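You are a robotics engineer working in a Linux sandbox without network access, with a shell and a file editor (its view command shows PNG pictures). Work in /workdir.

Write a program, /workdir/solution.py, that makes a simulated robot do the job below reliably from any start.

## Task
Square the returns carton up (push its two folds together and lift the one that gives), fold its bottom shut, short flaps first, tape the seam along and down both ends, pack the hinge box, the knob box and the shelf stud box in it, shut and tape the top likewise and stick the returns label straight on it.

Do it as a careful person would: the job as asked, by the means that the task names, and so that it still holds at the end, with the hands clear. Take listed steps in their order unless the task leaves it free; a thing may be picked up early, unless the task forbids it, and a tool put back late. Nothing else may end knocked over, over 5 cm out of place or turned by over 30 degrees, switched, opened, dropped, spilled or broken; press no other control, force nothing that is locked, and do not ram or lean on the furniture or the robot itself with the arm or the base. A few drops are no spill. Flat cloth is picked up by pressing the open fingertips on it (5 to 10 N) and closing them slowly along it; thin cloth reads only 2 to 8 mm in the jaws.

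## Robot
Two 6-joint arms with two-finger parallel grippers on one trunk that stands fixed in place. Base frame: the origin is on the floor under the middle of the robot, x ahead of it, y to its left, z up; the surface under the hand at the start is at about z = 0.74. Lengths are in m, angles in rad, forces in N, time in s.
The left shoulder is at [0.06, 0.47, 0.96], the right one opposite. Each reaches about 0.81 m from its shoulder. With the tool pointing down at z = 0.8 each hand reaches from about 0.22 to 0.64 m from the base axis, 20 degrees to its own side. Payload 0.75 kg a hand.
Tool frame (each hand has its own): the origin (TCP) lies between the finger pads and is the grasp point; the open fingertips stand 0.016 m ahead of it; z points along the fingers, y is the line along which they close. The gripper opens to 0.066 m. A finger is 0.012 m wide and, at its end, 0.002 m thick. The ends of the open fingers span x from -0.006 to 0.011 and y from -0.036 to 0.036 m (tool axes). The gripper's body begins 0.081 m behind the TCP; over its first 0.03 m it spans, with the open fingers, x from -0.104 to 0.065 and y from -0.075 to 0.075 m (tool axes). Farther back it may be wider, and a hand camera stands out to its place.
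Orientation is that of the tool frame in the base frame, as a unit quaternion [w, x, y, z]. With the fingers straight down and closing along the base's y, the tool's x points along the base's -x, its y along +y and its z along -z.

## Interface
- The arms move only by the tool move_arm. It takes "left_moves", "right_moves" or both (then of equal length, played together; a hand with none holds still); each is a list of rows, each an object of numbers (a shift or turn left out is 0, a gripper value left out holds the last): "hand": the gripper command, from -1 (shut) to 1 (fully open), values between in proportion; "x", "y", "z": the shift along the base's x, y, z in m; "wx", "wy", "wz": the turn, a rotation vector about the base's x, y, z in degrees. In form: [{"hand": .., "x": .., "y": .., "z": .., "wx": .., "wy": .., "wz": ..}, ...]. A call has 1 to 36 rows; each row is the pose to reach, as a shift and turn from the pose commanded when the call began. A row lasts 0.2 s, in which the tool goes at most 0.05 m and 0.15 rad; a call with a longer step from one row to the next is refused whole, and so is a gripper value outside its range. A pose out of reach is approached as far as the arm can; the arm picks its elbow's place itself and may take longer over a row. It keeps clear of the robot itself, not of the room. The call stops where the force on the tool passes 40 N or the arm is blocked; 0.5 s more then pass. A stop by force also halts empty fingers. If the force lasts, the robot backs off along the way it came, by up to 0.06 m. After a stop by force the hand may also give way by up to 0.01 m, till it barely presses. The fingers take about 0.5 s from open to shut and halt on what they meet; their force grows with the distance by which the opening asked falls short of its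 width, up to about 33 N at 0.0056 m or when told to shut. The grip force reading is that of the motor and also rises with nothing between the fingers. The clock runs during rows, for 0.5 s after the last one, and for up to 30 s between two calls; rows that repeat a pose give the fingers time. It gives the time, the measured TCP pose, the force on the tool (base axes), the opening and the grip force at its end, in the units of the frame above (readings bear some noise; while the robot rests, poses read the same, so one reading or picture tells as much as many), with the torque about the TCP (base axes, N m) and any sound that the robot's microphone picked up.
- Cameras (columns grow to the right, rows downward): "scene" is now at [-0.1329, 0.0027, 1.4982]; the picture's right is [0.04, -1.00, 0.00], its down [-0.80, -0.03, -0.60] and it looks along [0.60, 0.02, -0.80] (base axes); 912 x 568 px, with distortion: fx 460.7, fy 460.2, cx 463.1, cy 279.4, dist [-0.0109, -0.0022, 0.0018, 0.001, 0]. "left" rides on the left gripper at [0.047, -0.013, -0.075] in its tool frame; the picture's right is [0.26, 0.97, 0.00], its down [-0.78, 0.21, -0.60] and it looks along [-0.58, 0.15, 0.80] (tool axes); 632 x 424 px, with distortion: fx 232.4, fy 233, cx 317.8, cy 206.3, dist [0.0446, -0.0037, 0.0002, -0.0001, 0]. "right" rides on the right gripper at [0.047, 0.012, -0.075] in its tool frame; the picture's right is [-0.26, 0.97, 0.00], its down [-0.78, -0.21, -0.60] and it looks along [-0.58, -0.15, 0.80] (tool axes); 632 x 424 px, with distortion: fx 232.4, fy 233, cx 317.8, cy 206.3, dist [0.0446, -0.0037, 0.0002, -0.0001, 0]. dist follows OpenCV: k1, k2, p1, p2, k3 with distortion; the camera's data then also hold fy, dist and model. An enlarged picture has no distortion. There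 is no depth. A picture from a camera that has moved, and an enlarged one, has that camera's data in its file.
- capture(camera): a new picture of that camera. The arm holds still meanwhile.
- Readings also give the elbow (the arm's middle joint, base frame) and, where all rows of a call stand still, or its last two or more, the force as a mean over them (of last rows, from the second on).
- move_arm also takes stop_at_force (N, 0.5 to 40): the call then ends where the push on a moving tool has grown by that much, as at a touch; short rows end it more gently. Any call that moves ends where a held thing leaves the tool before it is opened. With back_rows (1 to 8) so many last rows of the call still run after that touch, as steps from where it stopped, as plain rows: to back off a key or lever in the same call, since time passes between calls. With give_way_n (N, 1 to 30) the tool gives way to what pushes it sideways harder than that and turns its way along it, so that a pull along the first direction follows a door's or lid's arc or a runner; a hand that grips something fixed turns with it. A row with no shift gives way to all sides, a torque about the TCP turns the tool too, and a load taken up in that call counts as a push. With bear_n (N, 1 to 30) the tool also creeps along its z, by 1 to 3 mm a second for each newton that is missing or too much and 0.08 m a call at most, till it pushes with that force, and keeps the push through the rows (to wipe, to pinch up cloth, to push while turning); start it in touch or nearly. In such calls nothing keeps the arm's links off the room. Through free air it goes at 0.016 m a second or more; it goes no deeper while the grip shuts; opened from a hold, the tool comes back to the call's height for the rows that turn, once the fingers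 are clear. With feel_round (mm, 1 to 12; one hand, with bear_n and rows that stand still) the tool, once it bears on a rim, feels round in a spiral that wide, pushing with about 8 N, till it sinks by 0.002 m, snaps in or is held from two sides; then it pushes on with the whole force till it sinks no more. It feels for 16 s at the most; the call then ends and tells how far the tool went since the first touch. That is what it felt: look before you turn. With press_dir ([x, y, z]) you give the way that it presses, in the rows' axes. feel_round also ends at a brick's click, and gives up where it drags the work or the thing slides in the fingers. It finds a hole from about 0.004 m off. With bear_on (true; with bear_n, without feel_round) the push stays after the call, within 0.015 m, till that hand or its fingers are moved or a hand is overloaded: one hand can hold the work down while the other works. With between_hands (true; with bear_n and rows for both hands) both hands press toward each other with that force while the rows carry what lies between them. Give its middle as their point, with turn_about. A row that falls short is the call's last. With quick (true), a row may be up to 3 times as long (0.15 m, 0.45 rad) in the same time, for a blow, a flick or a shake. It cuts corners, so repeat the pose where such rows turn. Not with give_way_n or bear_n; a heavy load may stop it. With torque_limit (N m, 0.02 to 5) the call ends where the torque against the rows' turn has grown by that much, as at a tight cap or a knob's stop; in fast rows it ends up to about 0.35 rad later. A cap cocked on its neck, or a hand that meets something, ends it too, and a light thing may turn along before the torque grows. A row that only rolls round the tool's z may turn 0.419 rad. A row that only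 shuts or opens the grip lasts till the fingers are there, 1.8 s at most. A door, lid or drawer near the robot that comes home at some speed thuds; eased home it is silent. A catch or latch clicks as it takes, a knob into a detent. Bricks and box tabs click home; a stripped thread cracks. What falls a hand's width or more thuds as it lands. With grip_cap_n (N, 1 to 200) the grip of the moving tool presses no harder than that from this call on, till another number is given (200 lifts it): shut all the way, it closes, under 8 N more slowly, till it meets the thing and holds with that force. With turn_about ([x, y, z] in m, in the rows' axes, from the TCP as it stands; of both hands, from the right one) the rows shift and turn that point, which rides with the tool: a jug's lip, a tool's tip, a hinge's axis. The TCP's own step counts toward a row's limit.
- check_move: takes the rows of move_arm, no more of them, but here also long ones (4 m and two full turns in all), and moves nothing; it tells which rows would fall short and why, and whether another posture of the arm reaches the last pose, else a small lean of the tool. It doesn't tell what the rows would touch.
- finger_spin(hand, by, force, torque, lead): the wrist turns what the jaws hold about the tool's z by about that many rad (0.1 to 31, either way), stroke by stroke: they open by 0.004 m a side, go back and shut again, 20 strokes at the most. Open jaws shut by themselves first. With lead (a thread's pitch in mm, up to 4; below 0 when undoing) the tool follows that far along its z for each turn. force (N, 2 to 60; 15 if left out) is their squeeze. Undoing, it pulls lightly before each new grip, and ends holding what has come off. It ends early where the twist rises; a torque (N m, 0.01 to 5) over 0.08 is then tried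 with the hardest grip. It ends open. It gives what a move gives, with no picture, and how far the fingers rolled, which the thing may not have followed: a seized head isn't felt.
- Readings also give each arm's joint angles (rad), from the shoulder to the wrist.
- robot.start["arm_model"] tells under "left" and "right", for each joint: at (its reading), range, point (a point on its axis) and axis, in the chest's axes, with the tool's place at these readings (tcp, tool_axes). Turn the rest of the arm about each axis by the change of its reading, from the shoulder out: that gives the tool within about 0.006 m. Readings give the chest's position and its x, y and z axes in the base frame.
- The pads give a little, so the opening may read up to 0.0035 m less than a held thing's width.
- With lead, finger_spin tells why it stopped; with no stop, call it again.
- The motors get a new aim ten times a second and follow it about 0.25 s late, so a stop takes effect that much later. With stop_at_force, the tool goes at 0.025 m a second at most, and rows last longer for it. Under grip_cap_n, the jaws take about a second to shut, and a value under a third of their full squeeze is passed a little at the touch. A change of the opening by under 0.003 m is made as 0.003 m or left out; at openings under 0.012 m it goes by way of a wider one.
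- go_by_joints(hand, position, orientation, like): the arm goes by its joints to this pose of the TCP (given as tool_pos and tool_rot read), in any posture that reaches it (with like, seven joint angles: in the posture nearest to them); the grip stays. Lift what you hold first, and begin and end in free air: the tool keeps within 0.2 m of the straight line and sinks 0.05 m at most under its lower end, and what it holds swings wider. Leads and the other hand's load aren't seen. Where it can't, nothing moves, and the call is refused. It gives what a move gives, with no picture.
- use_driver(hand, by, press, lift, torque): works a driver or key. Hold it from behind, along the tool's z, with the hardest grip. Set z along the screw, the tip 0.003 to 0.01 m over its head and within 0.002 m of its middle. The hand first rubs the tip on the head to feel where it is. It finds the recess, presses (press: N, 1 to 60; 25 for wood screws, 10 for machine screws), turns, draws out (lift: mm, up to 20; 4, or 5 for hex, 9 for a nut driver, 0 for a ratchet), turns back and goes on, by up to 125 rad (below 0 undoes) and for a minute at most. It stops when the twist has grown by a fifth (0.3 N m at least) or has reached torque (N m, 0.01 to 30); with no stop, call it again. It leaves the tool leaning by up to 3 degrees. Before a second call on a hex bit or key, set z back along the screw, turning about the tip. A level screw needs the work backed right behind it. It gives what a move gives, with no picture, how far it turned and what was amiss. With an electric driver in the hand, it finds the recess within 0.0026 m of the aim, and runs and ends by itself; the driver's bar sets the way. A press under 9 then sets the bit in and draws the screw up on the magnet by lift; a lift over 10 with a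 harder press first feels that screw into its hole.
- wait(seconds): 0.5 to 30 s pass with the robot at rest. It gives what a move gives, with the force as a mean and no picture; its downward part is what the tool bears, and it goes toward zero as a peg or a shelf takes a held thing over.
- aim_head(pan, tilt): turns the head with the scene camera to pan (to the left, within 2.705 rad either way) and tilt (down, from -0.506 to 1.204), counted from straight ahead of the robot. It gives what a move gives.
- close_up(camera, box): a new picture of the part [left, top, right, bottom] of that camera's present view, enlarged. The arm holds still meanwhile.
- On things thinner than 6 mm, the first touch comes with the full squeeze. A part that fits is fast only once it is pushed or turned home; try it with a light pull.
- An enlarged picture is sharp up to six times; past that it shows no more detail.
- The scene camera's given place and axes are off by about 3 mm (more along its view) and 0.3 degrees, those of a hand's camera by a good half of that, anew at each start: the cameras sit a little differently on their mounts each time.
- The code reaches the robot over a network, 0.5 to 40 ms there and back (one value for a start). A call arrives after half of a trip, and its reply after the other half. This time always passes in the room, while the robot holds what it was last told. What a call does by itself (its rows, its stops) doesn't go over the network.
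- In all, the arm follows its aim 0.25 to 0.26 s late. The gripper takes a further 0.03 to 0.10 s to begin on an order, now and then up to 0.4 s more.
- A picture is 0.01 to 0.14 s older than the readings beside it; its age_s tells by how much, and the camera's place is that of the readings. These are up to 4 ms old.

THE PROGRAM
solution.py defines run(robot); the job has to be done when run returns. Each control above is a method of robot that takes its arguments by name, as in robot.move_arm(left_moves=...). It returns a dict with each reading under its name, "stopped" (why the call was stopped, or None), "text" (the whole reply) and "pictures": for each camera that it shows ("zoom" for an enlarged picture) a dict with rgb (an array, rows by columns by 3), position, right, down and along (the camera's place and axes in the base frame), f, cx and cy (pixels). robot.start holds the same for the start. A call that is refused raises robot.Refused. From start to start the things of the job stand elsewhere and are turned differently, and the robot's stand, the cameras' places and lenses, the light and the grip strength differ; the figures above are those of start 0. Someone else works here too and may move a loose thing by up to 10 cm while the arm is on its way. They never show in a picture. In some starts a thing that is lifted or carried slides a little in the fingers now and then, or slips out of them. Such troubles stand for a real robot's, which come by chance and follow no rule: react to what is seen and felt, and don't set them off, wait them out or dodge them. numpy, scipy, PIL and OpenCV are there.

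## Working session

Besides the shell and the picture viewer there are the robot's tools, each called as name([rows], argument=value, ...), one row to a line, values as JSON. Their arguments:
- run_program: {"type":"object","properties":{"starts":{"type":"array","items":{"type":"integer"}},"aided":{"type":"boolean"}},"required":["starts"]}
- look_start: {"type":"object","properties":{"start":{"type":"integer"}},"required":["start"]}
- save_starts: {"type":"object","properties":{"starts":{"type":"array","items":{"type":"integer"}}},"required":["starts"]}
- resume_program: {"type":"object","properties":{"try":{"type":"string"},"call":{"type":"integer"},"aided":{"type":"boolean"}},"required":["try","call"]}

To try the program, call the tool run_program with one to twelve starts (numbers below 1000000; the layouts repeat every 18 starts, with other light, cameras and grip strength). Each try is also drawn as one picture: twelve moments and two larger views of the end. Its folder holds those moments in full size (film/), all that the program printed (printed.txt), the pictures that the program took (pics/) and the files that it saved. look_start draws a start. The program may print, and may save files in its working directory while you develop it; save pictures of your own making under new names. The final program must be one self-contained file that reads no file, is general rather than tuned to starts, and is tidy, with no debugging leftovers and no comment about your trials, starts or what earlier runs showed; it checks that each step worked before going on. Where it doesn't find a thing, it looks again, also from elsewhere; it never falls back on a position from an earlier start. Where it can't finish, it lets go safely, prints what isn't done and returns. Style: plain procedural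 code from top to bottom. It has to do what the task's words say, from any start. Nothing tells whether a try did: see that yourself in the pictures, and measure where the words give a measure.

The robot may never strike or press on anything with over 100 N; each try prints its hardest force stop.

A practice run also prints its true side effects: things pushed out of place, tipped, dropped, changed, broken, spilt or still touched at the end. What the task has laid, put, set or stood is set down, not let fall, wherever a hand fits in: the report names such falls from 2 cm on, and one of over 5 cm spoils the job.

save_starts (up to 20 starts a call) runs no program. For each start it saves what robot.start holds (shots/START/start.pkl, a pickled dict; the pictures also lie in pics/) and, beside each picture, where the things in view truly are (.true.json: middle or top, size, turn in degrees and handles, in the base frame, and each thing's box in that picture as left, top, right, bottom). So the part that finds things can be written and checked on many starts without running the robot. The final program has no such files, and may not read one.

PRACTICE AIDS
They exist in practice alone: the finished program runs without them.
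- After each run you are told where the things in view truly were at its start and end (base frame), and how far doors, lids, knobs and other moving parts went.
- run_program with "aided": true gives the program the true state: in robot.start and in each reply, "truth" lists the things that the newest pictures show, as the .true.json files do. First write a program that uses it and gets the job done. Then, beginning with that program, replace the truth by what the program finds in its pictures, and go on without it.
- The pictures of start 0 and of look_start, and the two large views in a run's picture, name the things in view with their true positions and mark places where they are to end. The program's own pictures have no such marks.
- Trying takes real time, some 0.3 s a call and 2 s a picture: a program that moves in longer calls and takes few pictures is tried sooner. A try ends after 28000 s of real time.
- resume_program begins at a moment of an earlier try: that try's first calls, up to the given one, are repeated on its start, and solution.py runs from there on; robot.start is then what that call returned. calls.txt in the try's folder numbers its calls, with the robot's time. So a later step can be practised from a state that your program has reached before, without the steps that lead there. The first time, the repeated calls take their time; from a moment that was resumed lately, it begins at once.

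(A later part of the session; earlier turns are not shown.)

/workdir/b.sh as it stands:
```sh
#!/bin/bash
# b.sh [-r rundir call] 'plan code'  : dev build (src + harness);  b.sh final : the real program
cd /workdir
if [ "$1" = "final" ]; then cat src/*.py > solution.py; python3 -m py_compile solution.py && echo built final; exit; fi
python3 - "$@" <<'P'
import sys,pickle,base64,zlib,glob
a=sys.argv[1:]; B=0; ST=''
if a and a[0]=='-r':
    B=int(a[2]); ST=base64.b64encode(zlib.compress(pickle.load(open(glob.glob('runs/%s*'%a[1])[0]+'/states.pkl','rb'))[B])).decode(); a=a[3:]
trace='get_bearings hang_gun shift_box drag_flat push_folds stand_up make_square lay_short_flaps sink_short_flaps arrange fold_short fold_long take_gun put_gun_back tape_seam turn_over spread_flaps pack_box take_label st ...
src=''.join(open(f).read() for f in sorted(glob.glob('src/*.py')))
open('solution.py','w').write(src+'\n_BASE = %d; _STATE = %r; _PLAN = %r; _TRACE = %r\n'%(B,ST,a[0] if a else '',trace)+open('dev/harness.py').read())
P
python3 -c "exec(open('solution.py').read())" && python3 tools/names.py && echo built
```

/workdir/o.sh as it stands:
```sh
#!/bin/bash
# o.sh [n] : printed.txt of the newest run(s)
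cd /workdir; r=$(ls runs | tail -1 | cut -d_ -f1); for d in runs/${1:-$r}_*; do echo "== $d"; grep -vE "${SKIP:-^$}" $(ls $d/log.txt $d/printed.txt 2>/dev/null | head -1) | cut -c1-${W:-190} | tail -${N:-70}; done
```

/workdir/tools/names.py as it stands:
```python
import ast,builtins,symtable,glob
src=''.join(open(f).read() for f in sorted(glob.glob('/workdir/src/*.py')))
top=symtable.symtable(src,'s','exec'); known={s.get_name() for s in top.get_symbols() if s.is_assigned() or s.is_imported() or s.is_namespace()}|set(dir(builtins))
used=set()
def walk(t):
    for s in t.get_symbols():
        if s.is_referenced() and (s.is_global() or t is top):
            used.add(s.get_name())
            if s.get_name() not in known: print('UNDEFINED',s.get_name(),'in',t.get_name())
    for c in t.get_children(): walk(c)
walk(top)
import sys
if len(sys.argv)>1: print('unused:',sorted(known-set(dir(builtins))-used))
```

```bash
cd /workdir && grep -A12 "#636\|#637" runs/105_start2/log.txt | head -30 | cut -c1-150; grep -B9 -A8 "STOP #564" runs/105_start5/log.txt | cut -c1-150; grep choose runs/105_start2/log.txt | tail -5; ls runs/105_start2/film
```

```text
    #636 [65 -1 48] lag[-2  6 15] F[-6 -4 -5] M0.01 o21.8 TRUE [73.  0. 46.] t100 sw-1 C[-0. -1.] -1
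    #639 [103   0  48] lag[ 0  7 18] F[-7 -6 -5] M0.03 o21.8 TRUE [112.   1.  46.] t100 sw-1 C[-0. -1.] -1
   sight #640 roller [-1. -8.  3.] turn [0. 1. 0.]
    #641 [142  -3   3] lag[ 0  6 10] F[ 0  0 -3] M0.06 o21.8 TRUE [153.  -2.   3.] t104 sw-0 C[-0. -1.] -1
    #644 [125  -6 -64] lag[ 1 13 70] F[ 22  15 -10] M0.01 o21.8 TRUE [136.  -5. -65.] t109 sw-4 C[-0. -1.] -1
   STOP #645 stopped in row 2 (right hand): the arm was blocked; the commanded pose is now the measured one
Trying again, because the tape gun has slipped or caught
   STOP #647 stopped in row 5 (right hand): the arm was blocked; the commanded pose is now the measured one
    #650 [ 298 -366 -152] lag[ 4  2 -4] F[ 2  1 -3] M0.11 o21.8 TRUE [ 333. -354. -152.] t2 sw24 C[-23.  -1.] -2
   gun [ 0.493 -0.459] 3 err [1. 2.] 0.4 1
MARK 654 put_gun_back t=827 real=965 w87.8 bb=90 fb=90 lb=90 
   gun [ 0.493 -0.459] 3 err [1. 2.] 0.5 1
   gun by hand [ 0.489 -0.462] 3 err [-3. -1.] 0.4
    #555 [124  -9 -26] lag[-1 10 32] F[10  7 -5] M-0.08 o21.7 TRUE [126. -11. -26.] t110 sw-1 C[-0. -4.] -0
    #556 [123 -11 -23] lag[-11  18  34] F[12  6 -5] M-0.38 o22.0 TRUE [126. -13. -24.] t109 sw-1 C[-0. -4.] -0
    #557 [117  -8 -18] lag[-17  21  32] F[12  5 -5] M-0.49 o22.0 TRUE [123. -12. -22.] t108 sw-1 C[-3. -4.] -0
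    #558 [109  -4 -13] lag[-21  22  32] F[11  6 -5] M-0.66 o22.0 TRUE [126. -10. -22.] t105 sw-1 C[-5. -3.] -0
    #559 [100  -2 -10] lag[-24  22  30] F[12  7 -3] M-0.73 o23.1 TRUE [124. -13. -24.] t102 sw-1 C[-5. -1.] 1
    #560 [ 99   0 -18] lag[-24  22  25] F[11  5 -4] M-0.76 o23.1 TRUE [125. -13. -32.] t102 sw-1 C[-6. -1.] 1
    #561 [ 99   0 -26] lag[-23  21  21] F[ 9  3 -4] M-0.76 o23.1 TRUE [126. -11. -40.] t101 sw-1 C[-6. -1.] 1
    #562 [ 99   0 -29] lag[-23  21  17] F[ 8  2 -3] M-0.69 o23.1 TRUE [126. -12. -43.] t101 sw-1 C[-7. -0.] 1
    #563 [ 96  -1 -39] lag[-24  23  22] F[ 7  2 -5] M-0.74 o23.1 TRUE [125. -17. -52.] t100 sw-1 C[-6. -0.] 2
   STOP #564 stopped in row 11 (right hand): the arm was blocked; the commanded pose is now the measured one
Trying again, because the tape gun has slipped or caught
   STOP #566 stopped in row 5 (right hand): the arm was blocked; the commanded pose is now the measured one
    #569 [ 325 -393 -160] lag[ 8 -5 -4] F[ 4  1 -1] M0.04 o21.7 TRUE [ 335. -398. -152.] t0 sw51 C[-14.  -2.] 1
   gun [ 0.524 -0.554] 35 no truth 1
MARK 573 put_gun_back t=730 real=843 O[ 0.456 -0.046  0.866] y164.0 t[-0. -0. -1.] th88.2 bb=90 fb=90 lb=91 rb=92 
   gun [ 0.524 -0.553] 35 no truth 1
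   gun by hand [ 0.526 -0.556] 35 err [3. 6.] -0.2
Trying again, because a finger has landed on the tape gun
   choose to_tape [ 0.43 -0.04] -20 25
   choose to_turn [ 0.43 -0.02] 0 30
   choose to_tape [ 0.43 -0.04] -20 25
   choose to_turn [ 0.44 -0.04] 0 28
   choose to_tape [ 0.43 -0.04] -20 25
00_0s.png
01_6s.png
02_42s.png
03_79s.png
04_120s.png
05_169s.png
06_261s.png
07_388s.png
08_507s.png
09_628s.png
10_742s.png
11_865s.png
```

```bash
cd /workdir && ./b.sh -r 105_start5 249 'V["verbose"]=2
fold_long()'
```

```text
built
```

resume_program(try="105_start5", call=249, aided=true)

```text
start 5: the program ran to its end; ended at 383 s after 20 calls; force stops 0; side effects: rt carton left bottom is still touched; rt carton back bottom is still touched; rt carton front bottom is still touched; picture: runs/107_start5/film.png
truly, at the start (base frame, m): hinge box middle [0.448, 0.242, 0.759], turned 179.0 degrees; returns carton inside top [0.463, -0.145, 0.818], turned -100.0 degrees; knob box middle [0.351, 0.072, 0.759], turned 33.0 degrees; shelf stud box middle [0.526, 0.04, 0.754], turned 158.0 degrees; returns label middle [0.585, 0.174, 0.815], turned -97.0 degrees; returns carton left bottom flap middle [0.429, -0.103, 0.748], turned to 0.0 degrees (shut 90.0, open 0.0); returns carton front bottom flap middle [0.419, -0.137, 0.742], turned to 0.0 degrees (shut 90.0, open 0.0); returns carton back bottom flap middle [0.394, -0.285, 0.751], turned to 0.0 degrees (shut 90.0, open 0.0); returns carton left wall middle [0.513, -0.118, 0.748], turned to 2.0 degrees (shut 90.0, open 0.0); returns carton right bottom flap middle [0.392, -0.32, 0.744], turned to -0.0 degrees (shut 90.0, open 0.0); returns carton back wall middle [0.482, -0.3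, 0.751], turned to 178.0 degrees (shut 90.0, open 0.0); returns carton left top flap middle [0.596, -0.132, 0.748], turned to 0.0 degrees (shut 90.0, open 0.0); returns carton front top flap middle [0.594, -0.167, 0.742], turned to 0.0 degrees (shut 90.0, open 0.0); returns carton back top flap middle [0.569, -0.315, 0.751], turned to 0.0 degrees (shut 90.0, open 0.0)
truly, at the end (base frame, m): returns carton middle [0.394, -0.076, 0.866], turned 1.0 degrees; hinge box middle [0.441, 0.31, 0.759], turned 28.0 degrees; knob box middle [0.343, 0.372, 0.759], turned -150.0 degrees; shelf stud box middle [0.589, 0.331, 0.754], turned 90.0 degrees; returns label middle [0.585, 0.174, 0.815], turned -97.0 degrees; returns carton front bottom flap middle [0.394, -0.064, 0.953], turned to 18.0 degrees (shut 90.0, open 0.0); returns carton left bottom flap middle [0.322, -0.002, 0.912], turned to 91.1 degrees (shut 90.0, open 0.0); returns carton back bottom flap middle [0.398, 0.04, 0.918], turned to 88.0 degrees (shut 90.0, open 0.0); returns carton left wall middle [0.284, -0.001, 0.866], turned to 87.5 degrees (shut 90.0, open 0.0); returns carton right bottom flap middle [0.47, 0.004, 0.912], turned to 92.3 degrees (shut 90.0, open 0.0); returns carton back wall middle [0.398, 0.078, 0.866], turned to 92.5 degrees (shut 90.0, open 0.0); returns carton front top flap middle [0.394, -0.075, 0.778], turned to 1.4 degrees (shut 90.0, open 0.0); returns carton left top flap middle [0.283, -0.001, 0.782], turned to -1.3 degrees (shut 90.0, open 0.0); returns carton right wall middle [0.508, 0.003, 0.866], turned to 87.5 degrees (shut 90.0, open 0.0); returns carton back top flap middle [0.398, 0.077, 0.778], turned to 1.2 degrees (shut 90.0, open 0.0); returns carton right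 top flap middle [0.508, 0.003, 0.782], turned to -1.0 degrees (shut 90.0, open 0.0)
truly, parts that move: returns carton left bottom flap turns from 90 (shut) to 0 (open) degrees: 0 at the start, -10.7 to 150 on the way, 91.1 at the end; returns carton front bottom flap turns from 90 (shut) to 0 (open) degrees: 0 at the start, -1 to 51.9 on the way, 18 at the end; returns carton back bottom flap turns from 90 (shut) to 0 (open) degrees: 0 at the start, -10.1 to 88 on the way, 88 at the end; returns carton left wall turns from 90 (shut) to 0 (open) degrees: 2 at the start, 2 to 135 on the way, 87.5 at the end; returns carton right bottom flap turns from 90 (shut) to 0 (open) degrees: -0 at the start, -8.6 to 152.2 on the way, 92.3 at the end; returns carton back wall turns from 90 (shut) to 0 (open) degrees: 178 at the start, 45 to 178 on the way, 92.5 at the end; returns carton left top flap turns from 90 (shut) to 0 (open) degrees: 0 at the start, -1.4 to 0 on the way, -1.3 at the end; returns carton front top flap turns from 90 (shut) to 0 (open) degrees: 0 at the start, -13 to 2.8 on the way, 1.4 at the end
```

```bash
cd /workdir && N=40 SKIP='^  File|^    [a-z~]' ./o.sh | sed 's/ o66//g; s/  */ /g'
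```

```text
== runs/107_start5
 carton #250 [ 0.417 -0.055] -19.9 [-1. -1. 89. 90.] m0.94 err [4. 5.] 1.1 th87.4 lb=91 rb=92 
 raised flap False th87.5 bb=88 fb=18 lb=91 rb=92 
 carton #268 [0.391 0.006] 0.8 [] m0.90 err [-5. 5.] -0.2 th87.5 bb=88 fb=18 lb=91 rb=92 
MARK 268 fold_long t=383 real=21 O[0.396 0.001 0.866] y1.0 t[-0. -0. -1.] th87.5 bb=88 fb=18 lb=91 rb=92 
```

```bash
cd /workdir && ls && wc -l src/*.py && cat b.sh && cat o.sh
```

```text
__pycache__
b.sh
b_old.sh
dev
m.png
m2.png
o.sh
p.sh
pics
runs
shots
solution.py
src
start0
t1.py
tools
  455 src/a_base.py
  383 src/b_vision.py
  242 src/c_poses.py
  113 src/d_places.py
  189 src/e_find.py
  126 src/f_boxes.py
  272 src/g_bottom.py
   89 src/h_tape.py
  127 src/i_tape.py
   26 src/j_pack.py
   56 src/k_label.py
   99 src/z_run.py
 2177 total
#!/bin/bash
# b.sh [-r rundir call] 'plan code'  : dev build (src + harness);  b.sh final : the real program
cd /workdir
if [ "$1" = "final" ]; then cat src/*.py > solution.py; python3 -m py_compile solution.py && echo built final; exit; fi
python3 - "$@" <<'P'
import sys,pickle,base64,zlib,glob
a=sys.argv[1:]; B=0; ST=''
if a and a[0]=='-r':
    B=int(a[2]); ST=base64.b64encode(zlib.compress(pickle.load(open(glob.glob('runs/%s*'%a[1])[0]+'/states.pkl','rb'))[B])).decode(); a=a[3:]
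trace='get_bearings hang_gun shift_box drag_flat push_folds stand_up make_square lay_short_flaps sink_short_flaps arrange fold_short fold_long take_gun put_gun_back tape_seam turn_over spread_flaps pack_box take_label stick_label'
src=''.join(open(f).read() for f in sorted(glob.glob('src/*.py')))
open('solution.py','w').write(src+'\n_BASE = %d; _STATE = %r; _PLAN = %r; _TRACE = %r\n'%(B,ST,a[0] if a else '',trace)+open('dev/harness.py').read())
P
python3 -c "exec(open('solution.py').read())" && python3 tools/names.py && echo built
#!/bin/bash
# o.sh [n] : printed.txt of the newest run(s)
cd /workdir; r=$(ls runs | tail -1 | cut -d_ -f1); for d in runs/${1:-$r}_*; do echo "== $d"; grep -vE "${SKIP:-^$}" $(ls $d/log.txt $d/printed.txt 2>/dev/null | head -1) | cut -c1-${W:-190} | tail -${N:-70}; done
```

```bash
cd /workdir && cat src/a_base.py
```

```text
"""Squares up, packs, tapes and labels a returns carton with two arms.

Lengths are in metres and angles in degrees, joint angles in radians. A pose is
(TCP position, tool axes as columns, gripper command or None). For the carton,
u runs along its seam and n points to the left of u. A step that cannot go on
raises RuntimeError; run() then lets go and prints what is left undone.
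"""
import cv2
import numpy as np
from scipy.optimize import least_squares, minimize
from scipy.spatial.transform import Rotation

X, Y, Z = np.eye(3)
FLAT = np.array([1.0, 1.0, 0.0])
HANDS = ('left', 'right')
SIDE = {'left': 1, 'right': -1}
TABLE = 0.74

# The arm: upper arm, forearm, wrist to TCP, and the bend in the upper arm.
UPPER, FORE, TOOL, BEND = 0.3059, 0.3, 0.2, 0.1974
REACH = 0.601
TIP = np.array([0.0, 0.0, 0.016])
TIP_EDGE = np.array([0.011, 0.0, 0.016])
FINGERTIP = np.array([0.001, 0.0338, 0.015])
FINGER_END = np.array([(s * x, y, z) for s in (1, -1) for x, y, z in (
    (0.003, 0.033, 0.016), (0.003, 0.0348, 0.016), (0.0145, 0.033, -0.02), (0.0145, 0.0465, -0.02))])
GRIPPER = np.array(
    [(x, s * y, z) for s in (1, -1) for x, y, z in (
        (0.03, 0.075, -0.081), (-0.03, 0.075, -0.081), (0.03, 0.075, -0.105), (-0.03, 0.075, -0.105),
        (0.065, 0.025, -0.075), (-0.104, 0.022, -0.081), (-0.12, 0.022, -0.14), (-0.065, 0.022, -0.1),
        (0.04, 0.04, -0.16), (0.04, 0.04, -0.23), (-0.04, 0.04, -0.23))])
FINGERS = np.array(
    [(x, s * y, z) for s in (1, -1) for x, y, z in (
        (0.002, 0.003, 0.016), (0.002, 0.01, -0.02), (0.025, 0.018, -0.055), (-0.025, 0.018, -0.055))])

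# The robot, its last readings, the commanded poses and all that has been seen.
S = {}


# ---------------------------------------------------------------- geometry

def vec(*values):
    return np.array(values, float)


def unit(v):
    return np.asarray(v, float) / np.linalg.norm(v)


def sin(degrees):
    return np.sin(np.radians(degrees))


def cos(degrees):
    return np.cos(np.radians(degrees))


def heading(degrees):
    return vec(cos(degrees), sin(degrees), 0)


def bearing(v):
    return np.degrees(np.arctan2(v[1], v[0]))


def wrap(degrees, period=360):
    return (degrees + period / 2) % period - period / 2


def turn(axis, degrees):
    return Rotation.from_rotvec(unit(axis) * np.radians(degrees)).as_matrix()


def turn_between(a, b):
    """Rotation vector (radians) that takes axes a to axes b."""
    return Rotation.from_matrix(b @ a.T).as_rotvec()


def part_turn(a, b, share):
    return Rotation.from_rotvec(turn_between(a, b) * share).as_matrix() @ a


def at_height(p, z):
    return vec(p[0], p[1], z)


def axes(z, x):
    """Tool axes with the fingers along z and the tool's x as near to x as can be."""
    z = unit(z)
    x = unit(x - z * (x @ z))
    return np.column_stack([x, np.cross(z, x), z])


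def leaning(way, lean):
    """Fingers down, tipped by lean toward the level direction way, closing across it."""
    return axes(way * sin(lean) - Z * cos(lean), -way * cos(lean) - Z * sin(lean))


def tip_at(point, R, grip=None, spot=TIP):
    """The pose that puts a spot of the tool on a point."""
    return point - R @ spot, R, grip


def shifted(pose, by):
    return pose[0] + by, pose[1], pose[2]


def gripping(pose, grip):
    return pose[0], pose[1], grip


def jaws(width):
    """Gripper command for an opening."""
    return float(np.clip(width / 0.033 - 1, -1, 1))


# ------------------------------------------------- kinematics and clearance

def shoulder(hand):
    return vec(0.06, 0.47 * SIDE[hand], 0.96)


def joints(hand, P, R):
    """Azimuth, the slopes of upper arm and forearm and the three wrist angles; and the wrist's distance."""
    wrist = P - TOOL * R[..., 2] - shoulder(hand)
    reach = np.linalg.norm(wrist, axis=-1)
    d = np.clip(reach, 0.05, UPPER + FORE - 1e-4)
    azimuth = np.arctan2(wrist[..., 1], wrist[..., 0])
    slope = np.arctan2(np.hypot(wrist[..., 0], wrist[..., 1]), wrist[..., 2])
    upper = slope - np.arccos((UPPER ** 2 + d * d - FORE ** 2) / (2 * UPPER * d))
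    fore = slope + np.arccos((FORE ** 2 + d * d - UPPER ** 2) / (2 * FORE * d))
    base = Rotation.from_euler('ZY', np.stack([azimuth, fore], -1).reshape(-1, 2)).as_matrix()
    M = np.swapaxes(base.reshape(azimuth.shape + (3, 3)), -1, -2) @ R
    return np.stack([azimuth, upper, fore, np.arctan2(M[..., 1, 2], M[..., 0, 2]),
                     np.arccos(np.clip(M[..., 2, 2], -1, 1)), np.arctan2(M[..., 2, 1], -M[..., 2, 0])], -1), reach


def tool_poses(hand, q):
    R = (Rotation.from_euler('ZY', q[:, [0, 2]]) * Rotation.from_euler('ZYZ', q[:, 3:])).as_matrix()
    out = UPPER * np.sin(q[:, 1]) + FORE * np.sin(q[:, 2])
    up = UPPER * np.cos(q[:, 1]) + FORE * np.cos(q[:, 2])
    return shoulder(hand) + np.stack([out * np.cos(q[:, 0]), out * np.sin(q[:, 0]), up], -1) + TOOL * R[..., 2], R


def block(centre, yaw, length, width, top):
    """An obstacle that stands on the table."""
    return vec(centre[0], centre[1], yaw, length / 2, width / 2, top)


def distance(points, blocks):
    """Distance of each point from the nearest block, below zero inside."""
    nearest = np.full(points.shape[:-1], 1.0)
    for x, y, yaw, a, b, top in blocks:
        dx, dy = points[..., 0] - x, points[..., 1] - y
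        gaps = np.stack([np.abs(dx * cos(yaw) + dy * sin(yaw)) - a,
                         np.abs(dy * cos(yaw) - dx * sin(yaw)) - b, points[..., 2] - top])
        nearest = np.minimum(nearest, np.sqrt((np.maximum(gaps, 0) ** 2).sum(0)) + np.minimum(gaps.max(0), 0))
    return nearest


def clearance(points, blocks, shifts):
    """Least distance of the points from the blocks, up to 0.04, for each level shift of them all."""
    least = np.full(len(shifts), 0.04)
    for one in blocks:
        low = points[points[:, 2] < one[5] + 0.04]
        if len(low) and len(shifts):
            least = np.minimum(least, distance(low + shifts[:, None], [one]).min(1))
    return least


def obstacles(*but):
    return [b for name, blocks in S['blocks'].items() if name not in but for b in blocks]


def hand_points(poses, load=()):
    """Points on the gripper, and on what it holds, for each pose."""
    clouds = []
    for p, R, grip in poses:
        fingers = FINGERS + np.sign(FINGERS) * Y * 0.0165 * (1 + (1 if grip is None else grip))
        clouds.append(p + np.vstack([GRIPPER, fingers, np.reshape(load, (-1, 3))]) @ R.T)
    return np.array(clouds)


def ease(hand, poses, blocks=(), shifts=np.zeros((1, 3)), load=()):
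    """Least margin of the poses to the arm's limits and to the blocks, for each shift of them all."""
    P = np.array([pose[0] for pose in poses]) + shifts[:, None]
    q, reach = joints(hand, P, np.array([pose[1] for pose in poses]))
    margin = np.min([REACH - reach, reach - 0.2, 0.15 * (3.0 - np.abs(q[..., 3])),
                     0.15 * (3.0 - np.abs(q[..., 5])), 0.15 * (2.17 - q[..., 4]), 0.15 * (q[..., 4] - 0.15),
                     0.15 * (1.21 + BEND - q[..., 1])], axis=(0, 2))
    hopeful = margin > -0.02
    points = hand_points(poses, load).reshape(-1, 3)
    margin[hopeful] = np.minimum(margin[hopeful], clearance(points, blocks, shifts[hopeful]))
    return margin


def easiest(hand, ways, blocks):
    """The margin of the way, a list of poses, that suits the arm best, and its number; earlier ones go first."""
    margins = [min(ease(hand, way, blocks)[0], 0.02) for way in ways]
    return max(margins), int(np.argmax(margins))


# ------------------------------------------------------------------ motion

def require(condition, trouble):
    if not condition:
        raise RuntimeError(trouble)


def call(control, **arguments):
    robot = S['robot']
    try:
        reply = getattr(robot, control)(**arguments)
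    except robot.Refused as refusal:
        raise RuntimeError('the robot refused %s: %s' % (control, refusal))
    if 'left_tool_pos' in reply:
        S['reading'] = reply
    return reply


def as_read(hand):
    w, x, y, z = S['reading'][hand + '_tool_rot']
    return vec(*S['reading'][hand + '_tool_pos']), Rotation.from_quat([x, y, z, w]).as_matrix(), None


def offset(hand, pose, sign=1):
    """Where the hand truly is when its motors read this pose; with sign -1, what they read when it is there."""
    q = joints(hand, *pose[:2])[0]
    P, R = tool_poses(hand, np.array([q, q + sign * S['joint offsets'][hand]]))
    return pose[0] + P[1] - P[0], R[1], pose[2]


def measured(hand):
    return offset(hand, as_read(hand))


def opening(hand):
    return S['reading'][hand + '_opening']


def untrimmed(hand):
    (p, R), (dp, dR) = S['command'][hand], S['trim'][hand]
    return p - dp, dR.T @ R, None


def aim(hand, by=(0, 0, 0), grip=None):
    """The pose that the hand was last sent to, shifted by some."""
    p, R, _ = offset(hand, untrimmed(hand))
    return p + by, R, grip


def lag(hand):
    """How far the working point, the TCP or the tape gun's roller, is held back from its command."""
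    spot = roller_in_hand() if S['busy'][hand] == 'tape gun' else np.zeros(3)
    (p, R), (at, has, _) = S['command'][hand], as_read(hand)
    return p - at + (R - has) @ spot


def within_reach(hand, p, R):
    wrist = p - TOOL * R[:, 2] - shoulder(hand)
    return p - wrist * max(1 - (REACH - 0.004) / np.linalg.norm(wrist), 0)


def take_stock(hands, fell_short):
    """After a stop the command is the measured pose; after a row that fell short it has to be set so."""
    for hand in hands:
        S['command'][hand], S['trim'][hand] = as_read(hand)[:2], (np.zeros(3), np.eye(3))
        if fell_short:
            try:
                call('go_by_joints', hand=hand, position=list(S['reading'][hand + '_tool_pos']),
                     orientation=list(S['reading'][hand + '_tool_rot']), like=list(S['reading'][hand + '_joint angles']))
            except RuntimeError as refusal:
                print(refusal)


def drive(ways, speed=0.2, spin=40, **options):
    """Takes the hands through poses, as their motors read them, straight and in step. False if they stopped short."""
    rows = {hand: [] for hand in ways}
    last = {hand: S['command'][hand] for hand in ways}
    for i in range(max(map(len, ways.values()))):
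        goals = {}
        for hand, way in ways.items():
            p, R, grip = way[min(i, len(way) - 1)]
            R = S['trim'][hand][1] @ R
            goals[hand] = within_reach(hand, p + S['trim'][hand][0], R), R, grip
        steps = max(1, int(np.ceil(5 * max(
            max(np.linalg.norm(p - last[hand][0]) / speed,
                np.degrees(np.linalg.norm(turn_between(last[hand][1], R))) / spin)
            for hand, (p, R, _) in goals.items()) - 1e-6)))
        for hand, (p, R, grip) in goals.items():
            p0, R0 = last[hand]
            rows[hand] += [(p0 + (p - p0) * k / steps, part_turn(R0, R, k / steps), grip) for k in range(1, steps + 1)]
            last[hand] = p, R
    for first in range(0, max(map(len, rows.values())), 36):
        arguments = {}
        for hand in ways:
            p0, R0 = S['command'][hand]
            arguments[hand + '_moves'] = [
                dict(zip(('x', 'y', 'z', 'wx', 'wy', 'wz'), np.r_[p - p0, np.degrees(turn_between(R0, R))].tolist()),
                     **({} if grip is None else {'hand': float(grip)}))
                for p, R, grip in rows[hand][first:first + 36]]
        reply = call('move_arm', **arguments, **options)
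        S['stopped'] = reply['stopped']
        if reply['stopped'] or 'short by' in reply['text']:
            take_stock(HANDS if reply['stopped'] else ways, not reply['stopped'])
            return False
        for hand in ways:
            S['command'][hand] = rows[hand][first:first + 36][-1][:2]
    return True


def move(left=None, right=None, **options):
    """Takes each hand to a pose or through a list of them."""
    return drive({hand: [offset(hand, pose, -1) for pose in (way if isinstance(way, list) else [way])]
                  for hand, way in zip(HANDS, (left, right)) if way}, **options)


def move_both(pairs, **options):
    return move([pair[0] for pair in pairs], [pair[1] for pair in pairs], **options)


def nudge(hands, by, **options):
    return move(**{hand: aim(hand, by) for hand in hands}, **options)


def grip(hands, command, force=200):
    return move(**{hand: [aim(hand, grip=command)] * 5 for hand in hands}, grip_cap_n=force)


def retrim(hand, dp, dR=np.eye(3)):
    """Adds to the offset that the hand's later poses get, and gives the pose to send it to anew."""
    goal = aim(hand)
    S['trim'][hand] = S['trim'][hand][0] + dp, dR @ S['trim'][hand][1]
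    return goal


def settle(hands):
    """Trims the command until the soft arm reads where it was sent."""
    for _ in range(2):
        goals = {}
        for hand in hands:
            (p, R, _), (at, has, _) = aim(hand), measured(hand)
            if np.linalg.norm(p - at) > 0.003 or np.linalg.norm(turn_between(has, R)) > 0.03:
                goals[hand] = retrim(hand, np.clip(p - at, -0.035, 0.035), R @ has.T)
        if not goals:
            return
        move(**goals)


def bear_through(pairs, most):
    """Takes both hands through their poses under a load, making up for their give. False if that passes most."""
    for pair in pairs:
        if not move_both([pair], speed=0.06) or max(np.linalg.norm(lag(hand)) for hand in HANDS) > most:
            return False
        for hand in HANDS:
            retrim(hand, 0.7 * (aim(hand)[0] - measured(hand)[0]))
    return True


def posture(hand, pose, bent_back=False):
    """Joint angles for a pose, with the wrist bent the usual way or back."""
    q = joints(hand, *pose[:2])[0]
    return np.r_[q[:3], q[3] - np.pi * np.sign(q[3]), -q[4], q[5] - np.pi * np.sign(q[5])] if bent_back else q


def swing(hand, a, b):
    """Poses, a row apart, from one posture to another with all joints turning evenly."""
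    P, R = tool_poses(hand, np.linspace(a, b, 101))
    turns = Rotation.from_matrix(R[1:] @ np.swapaxes(R[:-1], 1, 2)).magnitude()
    rows = np.cumsum(np.r_[0, np.maximum(np.linalg.norm(np.diff(P, axis=0), axis=1) / 0.045, turns / 0.14)])
    shares = np.interp(np.linspace(0, rows[-1], int(rows[-1]) + 2)[1:], rows, np.linspace(0, 1, 101))
    return [(p, R, None) for p, R in zip(*tool_poses(hand, a + np.outer(shares, b - a)))]


def raised(hand, pose, by):
    """The pose lifted, and drawn in toward the shoulder as far as the reach demands."""
    wrist = pose[0] + Z * by - TOOL * pose[1][:, 2] - shoulder(hand)
    excess = np.hypot(*wrist[:2]) - np.sqrt(max((REACH - 0.005) ** 2 - wrist[2] ** 2, 0.04))
    return shifted(pose, Z * by - unit(wrist * FLAT) * max(excess, 0)) if by else pose


def route(hand, goal):
    """A way to the goal over all obstacles: back and up as far as needed, across and down."""
    start, load, bent_back = untrimmed(hand), S['load'][hand], S['reading'][hand + '_joint angles'][5] < 0
    blocks = obstacles() + [block(X, 0, 4, 4, TABLE)]
    room = lambda clouds: distance(clouds, blocks).min(1)
    thirds = lambda rows: np.concatenate([rows[:-1] + np.diff(rows, axis=0) * k / 3 for k in (1, 2, 3)])
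    lifts = ((0, 0), (0.05, 0), (0.04, 0.04), (0.1, 0), (0.1, 0.04), (0.17, 0), (0.16, 0.04), (0.25, 0))
    best = None
    for ends in sorted(((a, b) for a in lifts for b in lifts), key=np.sum):
        over = [raised(hand, shifted(pose, -back * pose[1][:, 2]), up) for pose, (up, back) in zip((start, goal), ends)]
        stations = [posture(hand, start, bent_back), posture(hand, over[0], bent_back),
                    posture(hand, over[1]), posture(hand, goal)]
        way = [start] + [pose for a, b in zip(stations, stations[1:]) if (a != b).any() for pose in swing(hand, a, b)] + [goal]
        places = thirds(np.array([pose[0] for pose in way]))
        wanted = [room(hand_points([pose], load)) - 0.004 + 0.25 * np.linalg.norm((places - pose[0]) * FLAT, axis=1)
                  for pose in (start, goal)]
        lack = np.maximum(np.minimum(np.minimum(*wanted), 0.035) - room(thirds(hand_points(way, load))), 0)
        fault = np.linalg.norm(lack) - 3 * min(ease(hand, over)[0] + 0.02, 0)
        if best is None or fault < best[0] - 0.002:
            best = fault, way
        if fault < 0.002:
            break
    return [gripping(pose, goal[2]) for pose in best[1][1:]]


def travel(left=None, right=None, exact=True):
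    """Brings the hands to poses in free air; where an arm falls short of a row, it goes on from there."""
    goals = {hand: goal for hand, goal in zip(HANDS, (left, right)) if goal}
    for _ in range(3):
        for hand in goals:
            S['trim'][hand] = Z * (GUN_SAG if S['busy'][hand] == 'tape gun' else 0), np.eye(3)
        if drive({hand: route(hand, offset(hand, goal, -1)) for hand, goal in goals.items()}, 0.24, 42):
            return settle(goals if exact else [])
        require(not S['stopped'], 'an arm was stopped on its way')
    require(all(np.linalg.norm(measured(hand)[0] - goal[0]) < 0.025 for hand, goal in goals.items()), 'an arm falls short')


def rest_pose(hand):
    out = heading(35 * SIDE[hand])
    return at_height(shoulder(hand) + out * 0.27, 1.03), leaning(out, 0), 1


def stand_clear(hands=HANDS):
    travel(**{hand: rest_pose(hand) for hand in hands}, exact=False)


def press(hands, way, depth, most=0.08):
    """Advances the hands from free air until each has stalled and is held back by depth. False if one meets nothing.

    An arm at rest may stick for the first 0.02 of its command, so that much is not taken for a touch.
    """
    held, step = {hand: -0.02 for hand in hands}, max(depth / 2, 0.004)
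    for _ in range(int(most / step) + 1):
        steps = {hand: np.clip(depth - held[hand], 0.003, step) for hand in hands if held[hand] < depth - 0.001}
        if not steps:
            return True
        before = {hand: lag(hand) @ way for hand in steps}
        if not move(**{hand: aim(hand, way * steps[hand]) for hand in steps}, speed=0.05):
            break
        for hand in steps:
            grown = lag(hand) @ way - before[hand]
            held[hand] = held[hand] + grown if grown > steps[hand] * 0.45 or held[hand] > 0.006 else 0
    return False


def start_up(robot):
    S.update(robot=robot, reading=robot.start, load={hand: () for hand in HANDS},
             busy={hand: None for hand in HANDS})
    S['gun in hand'], S['gun astray'], S['flaps'] = GUN_AS_TAKEN, False, (0, 0)
    S['eye offsets'], S['joint offsets'] = np.zeros(6), {hand: np.zeros(6) for hand in HANDS}
    S['command'] = {hand: as_read(hand)[:2] for hand in HANDS}
    S['trim'] = {hand: (np.zeros(3), np.eye(3)) for hand in HANDS}
    S['blocks'] = {'robot': [block((-0.1, 0), 0, 0.57, 1.4, 0.83)]
                   + [block(shoulder(hand), 0, 0.14, 0.14, 1.0) for hand in HANDS]}
```

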